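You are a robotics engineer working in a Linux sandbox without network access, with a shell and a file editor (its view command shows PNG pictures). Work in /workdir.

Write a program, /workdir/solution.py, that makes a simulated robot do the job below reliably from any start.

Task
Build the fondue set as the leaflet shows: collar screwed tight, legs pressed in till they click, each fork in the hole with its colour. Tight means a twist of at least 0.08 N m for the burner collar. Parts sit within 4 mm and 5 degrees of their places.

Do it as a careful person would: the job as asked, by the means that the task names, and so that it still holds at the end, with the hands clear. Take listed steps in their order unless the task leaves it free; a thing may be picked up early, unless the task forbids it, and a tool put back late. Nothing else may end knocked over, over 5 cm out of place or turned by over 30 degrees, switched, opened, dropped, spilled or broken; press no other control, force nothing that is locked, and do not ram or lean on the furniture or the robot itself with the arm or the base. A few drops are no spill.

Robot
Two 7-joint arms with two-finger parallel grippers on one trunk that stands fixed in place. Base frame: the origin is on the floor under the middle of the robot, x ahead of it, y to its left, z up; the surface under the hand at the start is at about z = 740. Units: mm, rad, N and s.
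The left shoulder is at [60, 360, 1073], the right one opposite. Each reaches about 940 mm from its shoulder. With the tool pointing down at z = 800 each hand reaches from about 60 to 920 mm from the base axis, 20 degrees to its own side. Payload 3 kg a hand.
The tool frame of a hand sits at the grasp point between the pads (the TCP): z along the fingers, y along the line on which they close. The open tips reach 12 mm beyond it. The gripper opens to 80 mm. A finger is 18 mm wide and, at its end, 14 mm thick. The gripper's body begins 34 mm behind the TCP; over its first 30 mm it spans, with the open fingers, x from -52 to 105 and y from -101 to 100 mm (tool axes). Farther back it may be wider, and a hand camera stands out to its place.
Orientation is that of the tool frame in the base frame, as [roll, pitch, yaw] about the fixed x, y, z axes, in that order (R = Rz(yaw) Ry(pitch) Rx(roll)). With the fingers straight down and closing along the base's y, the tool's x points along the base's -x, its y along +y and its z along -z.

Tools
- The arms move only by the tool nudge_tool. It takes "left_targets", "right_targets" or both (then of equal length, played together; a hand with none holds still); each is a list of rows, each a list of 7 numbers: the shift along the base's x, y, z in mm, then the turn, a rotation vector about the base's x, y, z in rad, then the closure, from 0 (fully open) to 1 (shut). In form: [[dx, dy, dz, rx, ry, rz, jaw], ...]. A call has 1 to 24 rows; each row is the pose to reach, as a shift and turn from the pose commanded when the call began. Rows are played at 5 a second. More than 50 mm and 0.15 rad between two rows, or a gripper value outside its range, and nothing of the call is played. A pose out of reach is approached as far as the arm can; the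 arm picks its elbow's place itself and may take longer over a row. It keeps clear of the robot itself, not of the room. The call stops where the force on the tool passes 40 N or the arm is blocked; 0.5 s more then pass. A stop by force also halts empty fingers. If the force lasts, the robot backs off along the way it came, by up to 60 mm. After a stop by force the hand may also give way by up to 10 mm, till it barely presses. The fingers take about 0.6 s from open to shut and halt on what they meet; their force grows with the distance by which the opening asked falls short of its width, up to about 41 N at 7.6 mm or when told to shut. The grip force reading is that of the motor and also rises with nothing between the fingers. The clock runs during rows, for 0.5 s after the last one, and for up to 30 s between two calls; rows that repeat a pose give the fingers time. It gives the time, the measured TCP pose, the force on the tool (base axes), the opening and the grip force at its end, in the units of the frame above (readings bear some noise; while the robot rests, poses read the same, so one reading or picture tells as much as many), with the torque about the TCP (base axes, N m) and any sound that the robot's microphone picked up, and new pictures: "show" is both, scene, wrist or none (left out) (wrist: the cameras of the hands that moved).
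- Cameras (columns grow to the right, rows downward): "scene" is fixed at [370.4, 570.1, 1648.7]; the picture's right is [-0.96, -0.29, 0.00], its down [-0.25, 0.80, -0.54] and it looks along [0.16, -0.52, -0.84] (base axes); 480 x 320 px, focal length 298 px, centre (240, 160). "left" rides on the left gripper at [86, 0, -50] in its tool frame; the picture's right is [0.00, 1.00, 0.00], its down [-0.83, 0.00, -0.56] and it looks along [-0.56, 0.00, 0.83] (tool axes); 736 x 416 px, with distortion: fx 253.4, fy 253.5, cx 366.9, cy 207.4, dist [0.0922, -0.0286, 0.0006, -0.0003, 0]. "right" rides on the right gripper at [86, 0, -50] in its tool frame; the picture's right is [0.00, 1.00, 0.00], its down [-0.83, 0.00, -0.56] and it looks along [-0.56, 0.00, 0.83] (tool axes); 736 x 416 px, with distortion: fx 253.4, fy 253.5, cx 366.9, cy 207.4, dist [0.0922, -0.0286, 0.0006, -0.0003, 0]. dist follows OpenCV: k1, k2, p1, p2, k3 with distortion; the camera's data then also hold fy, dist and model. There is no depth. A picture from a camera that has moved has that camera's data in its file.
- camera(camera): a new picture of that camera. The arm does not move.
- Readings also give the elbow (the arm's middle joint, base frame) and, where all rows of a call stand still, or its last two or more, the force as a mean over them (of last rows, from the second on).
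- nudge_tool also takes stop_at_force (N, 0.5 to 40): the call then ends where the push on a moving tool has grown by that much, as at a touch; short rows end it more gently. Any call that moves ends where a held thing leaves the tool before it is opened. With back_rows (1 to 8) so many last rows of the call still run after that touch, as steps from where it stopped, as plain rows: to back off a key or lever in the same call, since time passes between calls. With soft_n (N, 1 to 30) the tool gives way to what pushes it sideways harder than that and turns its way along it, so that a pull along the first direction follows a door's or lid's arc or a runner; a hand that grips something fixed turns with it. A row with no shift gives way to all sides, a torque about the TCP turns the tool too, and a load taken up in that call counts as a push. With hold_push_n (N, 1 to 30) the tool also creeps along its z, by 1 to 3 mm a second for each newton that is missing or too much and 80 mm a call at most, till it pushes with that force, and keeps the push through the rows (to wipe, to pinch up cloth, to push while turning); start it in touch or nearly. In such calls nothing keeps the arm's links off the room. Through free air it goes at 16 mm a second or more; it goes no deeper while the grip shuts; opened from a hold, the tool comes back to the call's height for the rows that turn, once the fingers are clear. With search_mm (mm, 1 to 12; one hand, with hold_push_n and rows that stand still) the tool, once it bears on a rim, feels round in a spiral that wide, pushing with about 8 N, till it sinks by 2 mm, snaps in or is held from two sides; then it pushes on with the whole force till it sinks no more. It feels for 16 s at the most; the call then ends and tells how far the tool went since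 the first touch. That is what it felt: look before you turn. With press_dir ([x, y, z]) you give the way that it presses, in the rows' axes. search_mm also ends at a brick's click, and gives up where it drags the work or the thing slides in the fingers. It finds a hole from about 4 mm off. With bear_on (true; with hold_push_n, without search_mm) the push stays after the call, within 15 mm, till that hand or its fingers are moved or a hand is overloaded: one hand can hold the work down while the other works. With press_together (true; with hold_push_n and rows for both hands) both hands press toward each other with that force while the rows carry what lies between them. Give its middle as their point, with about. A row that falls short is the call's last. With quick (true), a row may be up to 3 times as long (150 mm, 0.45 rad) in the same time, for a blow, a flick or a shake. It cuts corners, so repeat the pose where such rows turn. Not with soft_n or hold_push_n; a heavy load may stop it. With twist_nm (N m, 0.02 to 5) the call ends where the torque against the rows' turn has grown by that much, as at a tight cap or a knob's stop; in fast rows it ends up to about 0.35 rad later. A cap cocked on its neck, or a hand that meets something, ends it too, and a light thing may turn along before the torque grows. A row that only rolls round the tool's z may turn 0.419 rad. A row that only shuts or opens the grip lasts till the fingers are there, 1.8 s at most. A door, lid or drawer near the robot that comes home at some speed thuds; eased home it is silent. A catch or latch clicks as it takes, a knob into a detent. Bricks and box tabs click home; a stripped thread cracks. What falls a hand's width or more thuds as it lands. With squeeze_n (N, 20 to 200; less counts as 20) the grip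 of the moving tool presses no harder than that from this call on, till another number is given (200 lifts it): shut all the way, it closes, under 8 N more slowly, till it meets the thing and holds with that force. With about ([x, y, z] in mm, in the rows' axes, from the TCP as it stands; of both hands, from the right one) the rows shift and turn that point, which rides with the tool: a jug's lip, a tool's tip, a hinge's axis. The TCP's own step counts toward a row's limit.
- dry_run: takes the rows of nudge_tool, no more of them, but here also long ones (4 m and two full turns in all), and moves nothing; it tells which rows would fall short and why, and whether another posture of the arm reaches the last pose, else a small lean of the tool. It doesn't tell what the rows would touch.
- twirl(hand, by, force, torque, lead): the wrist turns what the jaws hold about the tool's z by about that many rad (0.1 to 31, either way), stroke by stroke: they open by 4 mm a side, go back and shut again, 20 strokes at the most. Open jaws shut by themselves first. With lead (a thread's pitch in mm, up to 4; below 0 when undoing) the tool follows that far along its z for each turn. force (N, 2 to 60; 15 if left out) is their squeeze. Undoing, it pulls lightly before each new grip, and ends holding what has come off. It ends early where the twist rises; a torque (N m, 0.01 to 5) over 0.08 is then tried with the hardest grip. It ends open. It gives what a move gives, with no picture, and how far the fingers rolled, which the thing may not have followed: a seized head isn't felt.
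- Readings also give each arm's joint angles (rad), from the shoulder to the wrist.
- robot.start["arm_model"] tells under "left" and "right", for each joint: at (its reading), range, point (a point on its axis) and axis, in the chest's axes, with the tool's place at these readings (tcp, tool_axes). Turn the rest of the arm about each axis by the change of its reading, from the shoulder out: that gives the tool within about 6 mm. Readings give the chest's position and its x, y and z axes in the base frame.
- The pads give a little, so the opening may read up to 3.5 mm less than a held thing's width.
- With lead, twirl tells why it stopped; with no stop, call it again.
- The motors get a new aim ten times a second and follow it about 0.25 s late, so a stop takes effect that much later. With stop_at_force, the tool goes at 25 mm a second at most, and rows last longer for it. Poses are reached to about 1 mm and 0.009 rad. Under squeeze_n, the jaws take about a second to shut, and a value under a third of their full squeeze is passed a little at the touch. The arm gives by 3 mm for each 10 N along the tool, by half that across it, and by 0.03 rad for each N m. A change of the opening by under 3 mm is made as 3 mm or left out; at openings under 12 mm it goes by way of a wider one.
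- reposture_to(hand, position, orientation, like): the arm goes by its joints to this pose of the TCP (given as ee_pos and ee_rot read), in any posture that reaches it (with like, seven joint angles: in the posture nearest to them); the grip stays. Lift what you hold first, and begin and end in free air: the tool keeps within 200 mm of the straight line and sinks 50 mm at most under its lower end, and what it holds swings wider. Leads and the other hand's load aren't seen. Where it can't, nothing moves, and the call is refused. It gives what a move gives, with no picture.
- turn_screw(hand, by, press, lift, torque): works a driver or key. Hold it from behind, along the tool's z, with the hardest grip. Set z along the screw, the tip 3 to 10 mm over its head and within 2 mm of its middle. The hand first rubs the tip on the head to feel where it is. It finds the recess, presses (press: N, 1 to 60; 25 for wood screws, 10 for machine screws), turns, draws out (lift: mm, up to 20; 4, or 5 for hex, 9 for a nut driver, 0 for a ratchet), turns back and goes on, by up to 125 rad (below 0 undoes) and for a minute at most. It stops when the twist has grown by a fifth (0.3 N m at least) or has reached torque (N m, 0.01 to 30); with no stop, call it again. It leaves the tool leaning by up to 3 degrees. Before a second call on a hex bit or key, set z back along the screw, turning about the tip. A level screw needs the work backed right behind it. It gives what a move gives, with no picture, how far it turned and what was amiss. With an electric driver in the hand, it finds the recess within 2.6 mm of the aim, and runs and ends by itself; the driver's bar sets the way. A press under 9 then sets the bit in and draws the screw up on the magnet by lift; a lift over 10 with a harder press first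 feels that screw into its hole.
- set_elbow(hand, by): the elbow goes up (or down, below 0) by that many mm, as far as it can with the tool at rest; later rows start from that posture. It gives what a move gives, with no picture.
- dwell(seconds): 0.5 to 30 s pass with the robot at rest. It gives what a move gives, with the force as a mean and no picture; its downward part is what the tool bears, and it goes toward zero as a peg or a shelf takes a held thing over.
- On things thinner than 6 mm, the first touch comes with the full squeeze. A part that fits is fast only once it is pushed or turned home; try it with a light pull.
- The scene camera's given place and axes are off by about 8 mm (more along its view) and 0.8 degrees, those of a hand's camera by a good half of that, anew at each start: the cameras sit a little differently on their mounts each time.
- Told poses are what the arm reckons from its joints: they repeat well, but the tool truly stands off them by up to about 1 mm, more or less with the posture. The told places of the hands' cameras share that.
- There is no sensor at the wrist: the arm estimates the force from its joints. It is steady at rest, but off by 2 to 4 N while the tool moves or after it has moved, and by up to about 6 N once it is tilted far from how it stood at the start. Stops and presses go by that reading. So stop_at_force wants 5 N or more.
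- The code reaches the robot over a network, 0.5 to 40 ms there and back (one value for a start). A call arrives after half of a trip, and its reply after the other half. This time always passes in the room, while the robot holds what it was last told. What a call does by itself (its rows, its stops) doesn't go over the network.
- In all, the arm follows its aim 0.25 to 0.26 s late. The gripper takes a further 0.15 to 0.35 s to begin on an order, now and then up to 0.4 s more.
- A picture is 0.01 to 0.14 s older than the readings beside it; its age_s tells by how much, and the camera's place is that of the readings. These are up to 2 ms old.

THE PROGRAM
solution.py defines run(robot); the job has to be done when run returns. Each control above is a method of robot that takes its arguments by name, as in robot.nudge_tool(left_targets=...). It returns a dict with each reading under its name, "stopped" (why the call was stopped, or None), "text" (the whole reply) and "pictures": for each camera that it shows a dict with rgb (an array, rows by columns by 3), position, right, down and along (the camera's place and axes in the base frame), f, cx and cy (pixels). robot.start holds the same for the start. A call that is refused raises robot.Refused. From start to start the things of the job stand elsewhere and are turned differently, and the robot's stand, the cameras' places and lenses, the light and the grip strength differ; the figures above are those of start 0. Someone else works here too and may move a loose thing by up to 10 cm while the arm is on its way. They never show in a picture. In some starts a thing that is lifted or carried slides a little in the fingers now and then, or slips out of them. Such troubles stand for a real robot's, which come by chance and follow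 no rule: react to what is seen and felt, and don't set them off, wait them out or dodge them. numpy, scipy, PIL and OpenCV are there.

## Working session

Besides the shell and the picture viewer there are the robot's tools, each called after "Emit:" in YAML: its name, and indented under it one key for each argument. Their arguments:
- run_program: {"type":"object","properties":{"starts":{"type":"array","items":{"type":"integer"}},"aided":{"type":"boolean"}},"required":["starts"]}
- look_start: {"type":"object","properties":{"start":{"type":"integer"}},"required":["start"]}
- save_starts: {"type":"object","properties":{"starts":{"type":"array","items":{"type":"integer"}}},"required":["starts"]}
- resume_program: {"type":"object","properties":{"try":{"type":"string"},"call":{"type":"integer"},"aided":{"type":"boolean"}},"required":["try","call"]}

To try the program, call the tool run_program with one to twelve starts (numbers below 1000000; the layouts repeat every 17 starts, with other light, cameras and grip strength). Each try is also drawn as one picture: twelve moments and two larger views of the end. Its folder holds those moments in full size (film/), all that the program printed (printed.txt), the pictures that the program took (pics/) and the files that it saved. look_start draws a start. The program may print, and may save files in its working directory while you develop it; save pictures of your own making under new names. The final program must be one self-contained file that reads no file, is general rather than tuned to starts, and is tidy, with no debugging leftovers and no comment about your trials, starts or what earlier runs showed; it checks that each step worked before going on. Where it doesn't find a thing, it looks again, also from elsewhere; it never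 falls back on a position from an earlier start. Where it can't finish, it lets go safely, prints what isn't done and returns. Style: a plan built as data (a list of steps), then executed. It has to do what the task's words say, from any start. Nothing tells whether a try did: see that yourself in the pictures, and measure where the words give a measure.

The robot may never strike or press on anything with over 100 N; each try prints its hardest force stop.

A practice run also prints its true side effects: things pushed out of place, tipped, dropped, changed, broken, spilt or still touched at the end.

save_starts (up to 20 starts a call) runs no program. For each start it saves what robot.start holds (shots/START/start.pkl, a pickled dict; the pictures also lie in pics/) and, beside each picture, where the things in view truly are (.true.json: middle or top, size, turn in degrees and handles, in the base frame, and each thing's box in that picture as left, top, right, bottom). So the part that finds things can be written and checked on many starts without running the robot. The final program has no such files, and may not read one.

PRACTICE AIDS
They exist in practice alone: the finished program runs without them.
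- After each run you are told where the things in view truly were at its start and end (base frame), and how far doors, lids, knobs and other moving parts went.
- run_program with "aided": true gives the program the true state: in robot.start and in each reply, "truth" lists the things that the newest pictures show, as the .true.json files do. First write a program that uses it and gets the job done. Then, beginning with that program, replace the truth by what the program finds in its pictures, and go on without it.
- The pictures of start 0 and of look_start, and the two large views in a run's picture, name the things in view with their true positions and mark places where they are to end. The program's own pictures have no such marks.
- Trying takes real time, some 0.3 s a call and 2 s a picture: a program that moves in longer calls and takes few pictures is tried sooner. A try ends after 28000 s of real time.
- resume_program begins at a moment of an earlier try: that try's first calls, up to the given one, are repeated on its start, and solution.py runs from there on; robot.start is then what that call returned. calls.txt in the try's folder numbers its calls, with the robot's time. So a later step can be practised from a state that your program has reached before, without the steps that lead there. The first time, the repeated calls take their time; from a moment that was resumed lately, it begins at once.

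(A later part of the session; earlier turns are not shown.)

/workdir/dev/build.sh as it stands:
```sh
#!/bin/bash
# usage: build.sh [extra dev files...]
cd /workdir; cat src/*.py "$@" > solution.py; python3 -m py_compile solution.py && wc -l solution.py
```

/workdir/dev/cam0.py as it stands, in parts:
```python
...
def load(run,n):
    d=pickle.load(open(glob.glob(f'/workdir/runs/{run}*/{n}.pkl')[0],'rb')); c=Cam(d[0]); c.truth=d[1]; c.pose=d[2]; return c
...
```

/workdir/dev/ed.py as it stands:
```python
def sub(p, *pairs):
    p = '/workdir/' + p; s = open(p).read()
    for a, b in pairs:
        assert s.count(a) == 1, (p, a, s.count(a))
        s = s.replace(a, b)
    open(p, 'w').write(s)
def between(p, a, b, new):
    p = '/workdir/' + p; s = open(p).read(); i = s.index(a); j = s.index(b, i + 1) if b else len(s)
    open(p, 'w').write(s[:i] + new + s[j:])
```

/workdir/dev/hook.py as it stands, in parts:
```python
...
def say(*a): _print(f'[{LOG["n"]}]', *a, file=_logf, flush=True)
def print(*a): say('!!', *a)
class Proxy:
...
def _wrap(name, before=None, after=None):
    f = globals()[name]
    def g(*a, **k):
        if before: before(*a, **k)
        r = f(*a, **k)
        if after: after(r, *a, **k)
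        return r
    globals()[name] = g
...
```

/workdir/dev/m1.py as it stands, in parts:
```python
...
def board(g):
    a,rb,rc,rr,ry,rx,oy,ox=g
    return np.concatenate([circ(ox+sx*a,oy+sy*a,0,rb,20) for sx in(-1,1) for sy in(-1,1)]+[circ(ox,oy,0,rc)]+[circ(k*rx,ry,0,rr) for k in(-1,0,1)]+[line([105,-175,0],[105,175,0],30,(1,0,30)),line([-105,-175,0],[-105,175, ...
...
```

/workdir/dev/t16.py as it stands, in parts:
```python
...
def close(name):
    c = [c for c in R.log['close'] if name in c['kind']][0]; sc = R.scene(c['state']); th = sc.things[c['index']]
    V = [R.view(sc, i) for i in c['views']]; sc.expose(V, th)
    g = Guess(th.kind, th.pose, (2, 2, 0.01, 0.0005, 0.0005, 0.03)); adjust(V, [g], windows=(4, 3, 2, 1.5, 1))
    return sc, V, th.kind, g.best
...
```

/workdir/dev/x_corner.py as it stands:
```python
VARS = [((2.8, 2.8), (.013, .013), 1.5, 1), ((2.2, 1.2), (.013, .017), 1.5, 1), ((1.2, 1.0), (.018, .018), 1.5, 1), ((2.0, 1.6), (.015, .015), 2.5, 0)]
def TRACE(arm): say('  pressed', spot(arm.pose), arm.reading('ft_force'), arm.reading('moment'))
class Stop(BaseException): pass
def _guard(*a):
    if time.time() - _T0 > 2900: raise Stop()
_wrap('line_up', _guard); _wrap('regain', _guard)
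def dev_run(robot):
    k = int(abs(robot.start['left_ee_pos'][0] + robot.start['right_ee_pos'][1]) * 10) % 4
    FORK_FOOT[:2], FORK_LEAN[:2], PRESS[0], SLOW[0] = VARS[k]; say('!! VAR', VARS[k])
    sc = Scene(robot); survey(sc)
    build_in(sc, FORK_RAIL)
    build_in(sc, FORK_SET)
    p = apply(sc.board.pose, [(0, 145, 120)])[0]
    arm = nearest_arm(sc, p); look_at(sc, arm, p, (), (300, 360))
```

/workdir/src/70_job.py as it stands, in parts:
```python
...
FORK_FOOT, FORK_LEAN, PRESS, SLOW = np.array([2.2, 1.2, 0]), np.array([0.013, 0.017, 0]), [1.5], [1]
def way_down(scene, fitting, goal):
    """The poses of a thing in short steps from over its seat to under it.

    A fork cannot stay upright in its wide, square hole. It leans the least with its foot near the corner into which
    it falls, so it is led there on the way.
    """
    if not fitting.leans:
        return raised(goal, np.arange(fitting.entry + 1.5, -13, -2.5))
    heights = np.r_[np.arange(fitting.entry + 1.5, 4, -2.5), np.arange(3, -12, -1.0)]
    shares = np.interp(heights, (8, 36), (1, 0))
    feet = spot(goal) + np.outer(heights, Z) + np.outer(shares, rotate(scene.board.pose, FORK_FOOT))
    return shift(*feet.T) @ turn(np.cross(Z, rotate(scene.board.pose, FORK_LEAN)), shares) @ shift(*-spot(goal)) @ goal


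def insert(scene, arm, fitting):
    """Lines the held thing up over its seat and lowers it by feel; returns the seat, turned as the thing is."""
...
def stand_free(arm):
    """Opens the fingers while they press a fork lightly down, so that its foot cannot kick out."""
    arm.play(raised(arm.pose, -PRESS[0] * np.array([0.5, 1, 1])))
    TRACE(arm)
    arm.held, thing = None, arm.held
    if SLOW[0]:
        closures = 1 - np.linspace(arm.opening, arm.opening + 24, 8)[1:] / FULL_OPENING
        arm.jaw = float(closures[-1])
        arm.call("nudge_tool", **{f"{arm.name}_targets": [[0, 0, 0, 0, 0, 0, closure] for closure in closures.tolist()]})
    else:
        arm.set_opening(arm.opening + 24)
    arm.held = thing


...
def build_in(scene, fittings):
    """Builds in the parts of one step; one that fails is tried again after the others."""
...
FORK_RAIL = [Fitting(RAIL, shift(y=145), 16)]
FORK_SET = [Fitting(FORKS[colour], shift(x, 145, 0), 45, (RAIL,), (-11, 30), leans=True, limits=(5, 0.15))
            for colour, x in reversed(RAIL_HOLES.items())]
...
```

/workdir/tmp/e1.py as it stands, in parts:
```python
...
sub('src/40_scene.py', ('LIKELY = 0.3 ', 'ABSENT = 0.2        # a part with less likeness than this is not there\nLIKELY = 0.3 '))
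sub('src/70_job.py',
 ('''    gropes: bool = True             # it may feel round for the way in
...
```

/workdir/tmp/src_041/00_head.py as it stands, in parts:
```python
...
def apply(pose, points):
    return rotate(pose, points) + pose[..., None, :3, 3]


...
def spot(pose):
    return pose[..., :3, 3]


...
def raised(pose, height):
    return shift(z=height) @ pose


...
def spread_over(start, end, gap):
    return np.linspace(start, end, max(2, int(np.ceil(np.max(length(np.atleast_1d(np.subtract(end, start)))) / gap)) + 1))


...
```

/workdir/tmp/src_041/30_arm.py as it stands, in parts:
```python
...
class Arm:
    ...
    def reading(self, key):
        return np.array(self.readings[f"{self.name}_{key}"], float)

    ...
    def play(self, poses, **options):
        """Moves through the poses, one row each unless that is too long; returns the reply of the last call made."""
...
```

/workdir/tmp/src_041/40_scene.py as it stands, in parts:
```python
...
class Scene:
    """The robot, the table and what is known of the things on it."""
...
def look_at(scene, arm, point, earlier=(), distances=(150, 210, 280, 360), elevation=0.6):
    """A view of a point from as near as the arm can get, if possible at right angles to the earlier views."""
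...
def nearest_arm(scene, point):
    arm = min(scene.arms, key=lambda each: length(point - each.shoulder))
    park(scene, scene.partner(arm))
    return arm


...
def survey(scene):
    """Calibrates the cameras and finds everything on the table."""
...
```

```bash
cd /workdir && sed -i 's/def _guard(\*a):/def _guard(*a, **k):/' dev/x_corner.py && cat > dev/rel.py <<'E'
import pickle, glob, sys, re, numpy as np
np.set_printoptions(precision=1, suppress=True)
H=dict(purple=65,white=39,blue=13,green=-13,yellow=-39,red=-65)
for r in sorted(sum((glob.glob(f'/workdir/runs/{a}*') for a in sys.argv[1:]), [])):
    L = pickle.load(open(r+'/log.pkl','rb')); T=L['truth']; txt=[l for l in open(r+'/log.txt').read().split('\n') if '    fit' not in l]
    print(r[-8:], *[l[7:] for l in txt if 'VAR' in l])
    rail=T['fork rail'][-1][1]; a=np.radians(rail['yaw']+90); c=None
    for l in txt:
        m=re.match(r'\[(\d+)\] === \d+ (\w+) fork',l)
        if m: c=m[2]
        m=re.match(r'\[(\d+)\]   pick (\w+) .*grip (\[.*?\]) z (\[.*?\])',l)
        if m: hand,g=m[2],m[3]
        m=re.match(r'\[(\d+)\]   inserted at (\[.*?\])',l)
        if m and c:
            n=int(m[1]); hole=rail['centre'][:2]+H[c]*np.array([np.cos(a),np.sin(a)])
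            tr=[f"{k-n}:{t['tilt']}({','.join(str(int(v)) for v in np.rint(t['centre'][:2]-hole))})" for k,t in T[c+' dipping fork'] if n<=k<=n+5]
            F=[np.array(L['reads'][k][hand+'_ft_force']) for k in (n-1,n,n+1)]
            print('  ',c[:2],hand[0],g.replace(' ',''),m[2].replace('  ',' '),'dF',F[1]-F[0],F[2]-F[0],*tr)
E
python3 dev/rel.py 042 039_start104 039_start113
```

```text
start104 VAR ((-2.8, 2.8), (-0.013, 0.013), -2.5)
   pu l [10.0.200.] [ 1.79 -2.45 -0.08] dF [-0.4 -0.1  4.5] [-0.2  0.2  0.6] 0:2(-2,2) 1:2(-2,2) 2:2(-2,2) 3:2(-2,2) 4:2(-2,2) 5:2(-2,2)
   wh l [10.0.200.] [ 1.7 -2.72 -0.68] dF [ 0.7 -0.7  3.3] [ 0.8 -0.9 -0.3] 0:2(-2,2) 1:2(-2,3) 2:2(-2,3) 3:2(-2,3) 4:2(-2,3) 5:2(-2,3)
   bl l [10.0.200.] [ 0.15 -3.23 0.11] dF [-0.4 -0.4  3.7] [-0.2 -0.5 -0.8] 0:2(-1,2) 1:2(-2,1) 2:2(-2,1) 3:2(-2,1) 4:2(-2,1) 5:2(-2,1)
   gr l [4.0.138.] [ 2.06 -2.28 0.06] dF [-1.5  1.   4.4] [-1.   1.3 -0.4] 0:2(-3,3) 1:2(-3,3) 2:2(-3,3) 3:2(-3,3) 4:2(-3,3) 5:2(-3,3)
   ye l [4.0.153.] [ 3.67 -2.77 0.1 ] dF [ 0.  -0.1  1.4] [0.  1.3 1.9] 0:2(-3,3) 1:3(-5,3) 2:3(-5,3) 3:3(-5,3) 4:3(-5,3) 5:3(-5,3)
   re l [4.0.153.] [ 2.67 -2.9  0.17] dF [-1.9 -2.2  4.5] [-1.6 -0.3 -2.1] 0:2(0,4) 1:2(0,4) 2:2(0,4) 3:2(0,4) 4:2(0,4) 5:2(0,4)
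start113 VAR ((-2.8, 2.8), (-0.013, 0.013), -2.5)
   pu l [10.0.200.] [ 2.04 -2.33 2.7 ] dF [ 0.  -0.6  0.3] [-0.6 -0.1  0.2] 0:1(-2,2) 1:2(-2,2) 2:2(-2,2) 3:2(-2,2) 4:2(-2,2) 5:2(-2,2)
   wh l [10.0.200.] [ 2.53 -2.9 -0.54] dF [-1.8  0.1  2.4] [-0.2 -1.5 -0.9] 0:2(-2,2) 1:2(-3,3) 2:2(-3,3) 3:2(-3,3) 4:2(-3,3) 5:2(-3,3)
   bl l [10.0.150.] [ 2.45 -3.59 0.33] dF [-1.2  1.3  0.6] [-1.2  1.4  0.1] 0:2(-2,3) 1:2(-4,3) 2:2(-4,3) 3:2(-4,3) 4:2(-4,3) 5:2(-4,3)
   gr l [4.0.153.] [ 3.22 -2.88 0.37] dF [-2.2  2.9  4. ] [-1.9  2.9 -1.3] 0:2(-2,2) 1:2(-3,3) 2:2(-3,3) 3:2(-3,3) 4:2(-3,3) 5:2(-3,3)
   ye l [4.0.138.] [ 3.51 -3.26 -0.02] dF [ 0.9 -0.8  4.4] [ 1.1  0.6 -0.9] 0:2(-3,3) 1:2(-3,3) 2:2(-3,3) 3:2(-3,3) 4:2(-3,3) 5:2(-3,3)
   re l [4.0.153.] [ 2.3 -2.93 0.07] dF [ 0.9 -0.1  2.8] [ 1.3  1.2 -1.2] 0:2(-2,3) 1:2(-3,3) 2:2(-3,3) 3:2(-3,3) 4:2(-3,3) 5:2(-3,3)
start104 VAR ((2.0, 1.6), (0.015, 0.015), 2.5, 0)
start105 VAR ((2.8, 2.8), (0.013, 0.013), 1.5, 1)
   pu l [10.0.175.] [-2.69 -2.84 1.8 ] dF [ 1.5 -0.3 -0.4] [ 1.1 -0.1  2. ] 0:2(3,3) 1:2(3,3) 2:3(4,3) 3:3(4,3) 4:3(4,3) 5:3(4,3)
   wh l [10.0.175.] [-3.7 -3.75 2.88] dF [-0.5 -0.2  1.8] [-0.7 -0.1  3.8] 0:3(3,4) 1:2(3,4) 2:5(7,4) 3:5(7,4) 4:5(7,4) 5:5(7,4)
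   bl l [10.0.200.] [-3.17 -3.14 3.22] dF [ 0.5 -0.1 -0.9] [ 0.3 -0.4  2.5] 0:2(2,4) 1:2(2,4) 2:4(5,5) 3:4(5,5) 4:4(5,5) 5:4(5,5)
   gr l [10.0.200.] [-1.6 -3.46 1.82] dF [-0.4  0.4  0.4] [-0.8  0.5  2.8] 0:2(2,4) 1:2(2,4) 2:5(7,5) 3:5(7,5) 4:5(7,5) 5:5(7,5)
   ye l [4.0.138.] [-3.09 -2.47 0.12] dF [-0.4  2.1 -0.8] [-1.1  0.2  1. ] 0:3(3,4) 1:3(3,4) 2:5(7,5) 3:5(7,5) 4:5(7,5) 5:5(7,5)
   re l [4.0.153.] [-3.25 -2.7  0. ] dF [0.4 1.  1.3] [0.7 0.1 2.8] 0:3(2,4) 1:3(2,4) 2:5(7,5) 3:5(7,5) 4:5(7,5) 5:5(7,5)
start109 VAR ((2.2, 1.2), (0.013, 0.017), 1.5, 1)
   pu l [10.0.200.] [-1.54 -2.28 0.66] dF [-0.1  0.8 -0.4] [0.  0.6 1.7] 0:2(2,3) 1:2(2,3) 2:4(5,3) 3:4(5,3) 4:4(5,3) 5:4(5,3)
   wh l [10.0.200.] [-0.91 -1.37 -0.17] dF [ 0.3  0.7 -0.1] [0.8 0.7 4.2] 0:2(2,3) 1:2(1,3) 2:5(7,3) 3:5(7,3) 4:5(7,3) 5:5(7,3)
   bl l [10.0.200.] [-1.79 -1.04 0.26] dF [-0.1  0.7  2.1] [-0.3  0.6  4.3] 0:3(2,2) 1:3(2,2) 2:7(7,6) 3:7(7,6) 4:7(7,6) 5:7(7,6)
   gr l [4.0.153.] [-2.92 -1.54 0.3 ] dF [ 0.2  0.3 -0.8] [-0.3  0.3  1.7] 0:2(4,3) 1:2(4,3) 2:3(4,4) 3:3(4,4) 4:3(4,4) 5:3(4,4)
   ye l [4.0.153.] [-3.13 -1.13 0.24] dF [-0.3  0.8  0.6] [-0.5  0.8  3.2] 0:3(4,2) 1:3(4,2) 2:5(7,1) 3:5(7,1) 4:5(7,1) 5:5(7,1)
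   re l [4.0.153.] [-3.17 -1.27 0.91] dF [-0.5  0.8 -0.5] [-0.7  1.   4.1] 0:2(4,2) 1:2(3,2) 2:3(6,2) 3:3(6,2) 4:3(6,2) 5:3(6,2)
start110 VAR ((1.2, 1.0), (0.018, 0.018), 1.5, 1)
   pu l [10.0.200.] [-2.03 0.46 0.34] dF [ 1.4  1.3 -0.1] [1.1 1.2 3.4] 0:2(2,2) 1:2(2,2) 2:5(7,-1) 3:5(7,-1) 4:5(7,-1) 5:5(7,-1)
   wh l [10.0.200.] [-2.75 -1.19 -0.14] dF [ 0.7 -0.6  0.2] [ 0.4 -0.4  3.8] 0:2(3,3) 1:2(3,3) 2:3(4,3) 3:3(4,3) 4:3(4,3) 5:3(4,3)
   bl l [10.0.200.] [-2.08 -0.15 0.5 ] dF [ 0.8  1.6 -0.9] [1.2 1.2 3.2] 0:2(3,3) 1:2(2,3) 2:3(5,3) 3:3(5,3) 4:3(5,3) 5:3(5,3)
   gr l [4.0.204.] [-2.03 -0.22 0.31] dF [1.3 0.7 0.3] [1.1 0.8 2.5] 0:2(3,2) 1:2(3,2) 2:4(4,6) 3:4(4,6) 4:4(4,6) 5:4(4,6)
   ye l [4.0.138.] [-3.13 -0.3 -0.23] dF [ 0.1  0.5 -0.3] [-0.1  0.5  2.2] 0:2(4,2) 1:2(4,2) 2:4(5,6) 3:4(5,6) 4:4(5,6) 5:4(5,6)
   re l [4.0.153.] [-2.08 -0.09 1.48] dF [-0.3  0.6  0.8] [-0.3  0.8  2.6] 0:2(3,3) 1:2(3,3) 2:5(5,7) 3:5(5,7) 4:5(5,7) 5:5(5,7)
start111 VAR ((2.8, 2.8), (0.013, 0.013), 1.5, 1)
   pu l [10.0.150.] [-3.49 -2.43 0.82] dF [0.8 2.5 0.1] [1.2 2.6 3.4] 0:2(3,2) 1:2(2,2) 2:5(7,3) 3:5(7,3) 4:5(7,3) 5:5(7,3)
   wh l [10.0.150.] [-3.66 -3.09 1.09] dF [-0.1 -0.4  1.6] [-1.2  0.4  6.4] 0:2(3,3) 1:2(3,3) 2:2(3,3) 3:2(3,3) 4:2(3,3) 5:2(3,3)
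start112 VAR ((1.2, 1.0), (0.018, 0.018), 1.5, 1)
   pu l [10.0.175.] [-2.75 -1.11 0.87] dF [-1.1  1.4  0.4] [-1.6  1.6  2.8] 0:2(3,3) 1:2(3,3) 2:4(5,4) 3:4(5,4) 4:4(5,4) 5:4(5,4)
   wh l [10.0.200.] [-2.04 -2.41 0.32] dF [-2.6  0.7  0.5] [-1.4  0.   5.5] 0:2(2,3) 1:2(2,3) 2:5(7,4) 3:5(7,4) 4:5(7,4) 5:5(7,4)
   bl l [10.0.150.] [-1.49 -0.85 0.14] dF [3.2 0.1 1.2] [3.2 0.1 3.3] 0:3(3,4) 1:3(3,4) 2:5(7,2) 3:5(7,2) 4:5(7,2) 5:5(7,2)
   gr l [4.0.204.] [-3.06 -0.1  0.97] dF [-0.1  0.6  1.2] [-0.4  0.7  3.7] 0:2(3,1) 1:2(3,1) 2:5(5,7) 3:6(5,7) 4:6(6,7) 5:7(7,7)
   ye l [4.0.138.] [-1.96 -0.54 0.33] dF [ 1.   1.3 -1.4] [0.9 1.2 1.3] 0:2(3,2) 1:2(3,2) 2:6(6,6) 3:6(6,6) 4:6(6,6) 5:6(6,6)
   re l [4.0.138.] [-1.68 -0.95 1.21] dF [ 3.   0.5 -2.2] [2.6 0.7 0.6] 0:2(3,2) 1:2(3,2) 2:5(6,5) 3:5(6,5) 4:5(6,5) 5:5(6,5)
start113 VAR ((2.0, 1.6), (0.015, 0.015), 2.5, 0)
   pu l [10.0.150.] [-3.55 -0.28 -0.5 ] dF [ 2.  -0.3 -2.6] [0.9 0.2 4.9] 0:2(3,2) 1:2(2,2) 2:4(5,5) 3:4(5,5) 4:4(5,5) 5:4(5,5)
   wh l [10.0.200.] [-2.86 -1.9 -0.15] dF [ 0.7 -1.5 -0.3] [1.9 1.1 3.5] 0:2(2,2) 1:2(2,2) 2:4(6,2) 3:4(6,2) 4:4(6,2) 5:4(6,2)
   bl l [10.0.150.] [-2.61 -1.81 0.29] dF [-1.9  1.2  2.8] [-2.4  1.4  6.8] 0:3(3,2) 1:3(3,2) 2:6(7,5) 3:6(7,5) 4:6(7,5) 5:6(7,5)
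   gr l [4.0.153.] [-2.19 -1.68 1.01] dF [0.1 0.2 0.2] [-0.6  0.4  4.3] 0:2(3,2) 1:2(3,2) 2:2(4,3) 3:2(4,3) 4:2(4,3) 5:2(4,3)
   ye l [4.0.138.] [-3.22 -2.03 -0.08] dF [ 0.2 -0.3 -1.5] [0.4 0.8 1.9] 0:3(4,3) 1:3(4,3) 2:3(5,3) 3:3(5,3) 4:3(5,3) 5:3(5,3)
   re l [4.0.153.] [-2.34 -2.2 -0.02] dF [2.3 1.8 0.5] [1.7 2.3 5.2] 0:2(3,2) 1:2(3,2) 2:4(6,2) 3:4(6,2) 4:4(6,2) 5:4(6,2)
start119 VAR ((2.8, 2.8), (0.013, 0.013), 1.5, 1)
   pu l [10.0.200.] [-4.23 -2.99 0.71] dF [ 0.8 -0.1  0.8] [ 1.1 -1.1  3.2] 0:2(4,3) 1:2(4,4) 2:2(4,4) 3:2(4,4) 4:2(4,4) 5:2(4,4)
   wh l [10.0.200.] [-3.57 -3.43 0.21] dF [0.1 0.9 0.1] [-0.3  0.7  4.2] 0:2(3,3) 1:2(3,3) 2:5(8,4) 3:5(8,4) 4:5(8,4) 5:5(8,4)
   bl l [10.0.200.] [-3.12 -3.21 0.54] dF [ 0.   0.5 -0.4] [-0.6  0.4  3.3] 0:2(3,4) 1:2(2,4) 2:5(8,4) 3:5(8,4) 4:5(8,4) 5:5(8,4)
   gr r [4.0.204.] [-3.88 -3.49 0.44] dF [ 1.7 -2.   0. ] [ 1.4 -2.4  4.1] 0:2(4,3) 1:2(4,3) 2:2(4,3) 3:2(4,3) 4:2(4,3) 5:2(4,3)
   ye l [4.0.138.] [-2.98 -2.73 -0. ] dF [0.5 1.1 0.2] [-0.6  1.6  5.5] 0:2(4,4) 1:2(4,4) 2:3(5,5) 3:3(5,5) 4:3(5,5) 5:3(5,5)
   re l [4.0.138.] [-3.69 -3.27 0.25] dF [ 0.5  1.1 -0.4] [-0.7  0.9  3. ] 0:3(4,3) 1:3(4,3) 2:3(6,3) 3:3(6,3) 4:3(6,3) 5:3(6,3)
```

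```bash
cd /workdir && python3 - <<'E'
import sys; sys.path.insert(0,'dev')
from ed import sub
sub('src/70_job.py', ('''    heights = np.r_[np.arange(fitting.entry + 1.5, 4, -2.5), np.arange(3, -12, -1.0)]
''','''    heights = np.r_[np.arange(fitting.entry + 1.5, 4, -2.5), np.arange(3, -12, -1.0)] if PRESS[0] else np.r_[spread_over(fitting.entry + 1.5, 3, 2.5), 3]
'''), ('''    arm.play(raised(arm.pose, -PRESS[0] * np.array([0.5, 1, 1])))
''','''    arm.play(raised(arm.pose, -(PRESS[0] or 5) * np.array([0.3, 0.6, 0.8, 1, 1])))
'''))
E
cat > dev/x_corner.py <<'E'
VARS = [((-2.8, 2.8), (-.013, .013), 1.5, 1), ((-2.8, 2.8), (-.013, .013), 0, 1), ((-2.1, 2.1), (-.013, .013), 0, 1), ((-2.4, 2.4), (-.013, .013), 0, 0)]
def TRACE(arm): say('  pressed', spot(arm.pose), arm.reading('ft_force'), arm.reading('moment'))
class Stop(BaseException): pass
def _guard(*a, **k):
    if time.time() - _T0 > 1900: raise Stop()
_wrap('line_up', _guard); _wrap('regain', _guard)
def claim():
    for i in range(99):
        try: os.close(os.open(f'/workdir/tmp/claims/{i}', os.O_CREAT | os.O_EXCL)); return i
        except FileExistsError: pass
def dev_run(robot):
    try: k = claim() % len(VARS)
    except Exception: k = int(abs(robot.start['left_ee_pos'][0] + robot.start['right_ee_pos'][1]) * 10) % len(VARS)
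    FORK_FOOT[:2], FORK_LEAN[:2], PRESS[0], SLOW[0] = VARS[k]; say('!! VAR', VARS[k])
    sc = Scene(robot); survey(sc)
    build_in(sc, FORK_RAIL)
    build_in(sc, FORK_SET)
    p = apply(sc.board.pose, [(0, 145, 120)])[0]
    arm = nearest_arm(sc, p); look_at(sc, arm, p, (), (300, 360))
E
rm -rf tmp/claims; mkdir -p tmp/claims; chmod 777 tmp/claims; dev/build.sh dev/hook.py dev/x_corner.py; grep -v '    fit' runs/042_start111/log.txt | tail -22 | cut -c1-200;  grep -v '    fit' runs/042_start104/log.txt | tail -22 | cut -c1-200
```

```text
2276 solution.py
[226]   pick left [463. 402. 761.] cost 5.3 grip [  7.   0. 150.] z [-1.  0. -0.] q [-0.1  -0.11 -0.    2.85 -0.    0.4   0.  ]
[237]   picked: op 10.8 F [ 0.6 -0.6 -2. ] M [0.18 0.09 0.1 ]
[239]   set down at [590. 525. 746.]
[244]    l {'stop_at_force': 6} [553.3 546.2 754. ] F [-0.2 -2.1  0. ] op 10.4 | stopped in row 6 
[246]   pick left [590. 525. 746.] cost 1.6 grip [ 10.   0. 200.] z [-0.96  0.   -0.28] q [-0.44  0.22  0.01  2.47  0.68  0.37 -1.58]
[257]   picked: op 10.4 F [ 1.3 -3.7 -0.1] M [0.39 0.08 0.3 ]
[258]    l {} [508.9 572.6 790.2] F [ 0.  -0.2 -2.7] op 0.0 | stopped in row 5 (left hand): the held thing left the tool; the commanded pose is now the measured one
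[259] !! Mishap with the blue fork: it slipped out of the fingers.
[259] Traceback (most recent call last):
  File "solution.py", line 2255, in run
    try: (globals().get('dev_run') or _run)(Proxy(robot))
  File "solution.py", line 2269, in dev_run
    build_in(sc, FORK_SET)
  File "solution.py", line 2064, in build_in
    persist(scene, put_in, nearest(scene.things, fitting.kind, fitting.goal(scene)), fitting)
  File "solution.py", line 1803, in persist
    regain(scene, keep_hold=attempt % 2 == 1)
  File "solution.py", line 2212, in g
    if before: before(*a, **k)
TypeError: _guard() got an unexpected keyword argument 'keep_hold'

[259] END rss=348 t=462 real=553
[73]   found burner bowl 10 [[548.0, -280.9, 753.7]]
[73]     search burner collar 10 [0.61, 0.28]
[73]   found burner collar 10 [[493.7, -69.7, 753.3]]
[73]     search snuffer 10 [0.67, 0.29]
[73]   found snuffer 10 [[495.3, 19.5, 753.8]]
[73] === 13 fork rail t=148 real=184
[73]   pick left [929. 359. 763.] cost 2.6 grip [40.  0. 38.] z [-0.34  0.   -0.94] q [-0.07  1.03  0.03  1.05  0.21  0.77 -0.67]
[82] !! Mishap with the fork rail: it is not where it was.
[82] Traceback (most recent call last):
  File "solution.py", line 2255, in run
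    try: (globals().get('dev_run') or _run)(Proxy(robot))
  File "solution.py", line 2268, in dev_run
    build_in(sc, FORK_RAIL)
  File "solution.py", line 2064, in build_in
    persist(scene, put_in, nearest(scene.things, fitting.kind, fitting.goal(scene)), fitting)
  File "solution.py", line 1803, in persist
    regain(scene, keep_hold=attempt % 2 == 1)
  File "solution.py", line 2212, in g
    if before: before(*a, **k)
TypeError: _guard() got an unexpected keyword argument 'keep_hold'

[82] END rss=323 t=175 real=204
```

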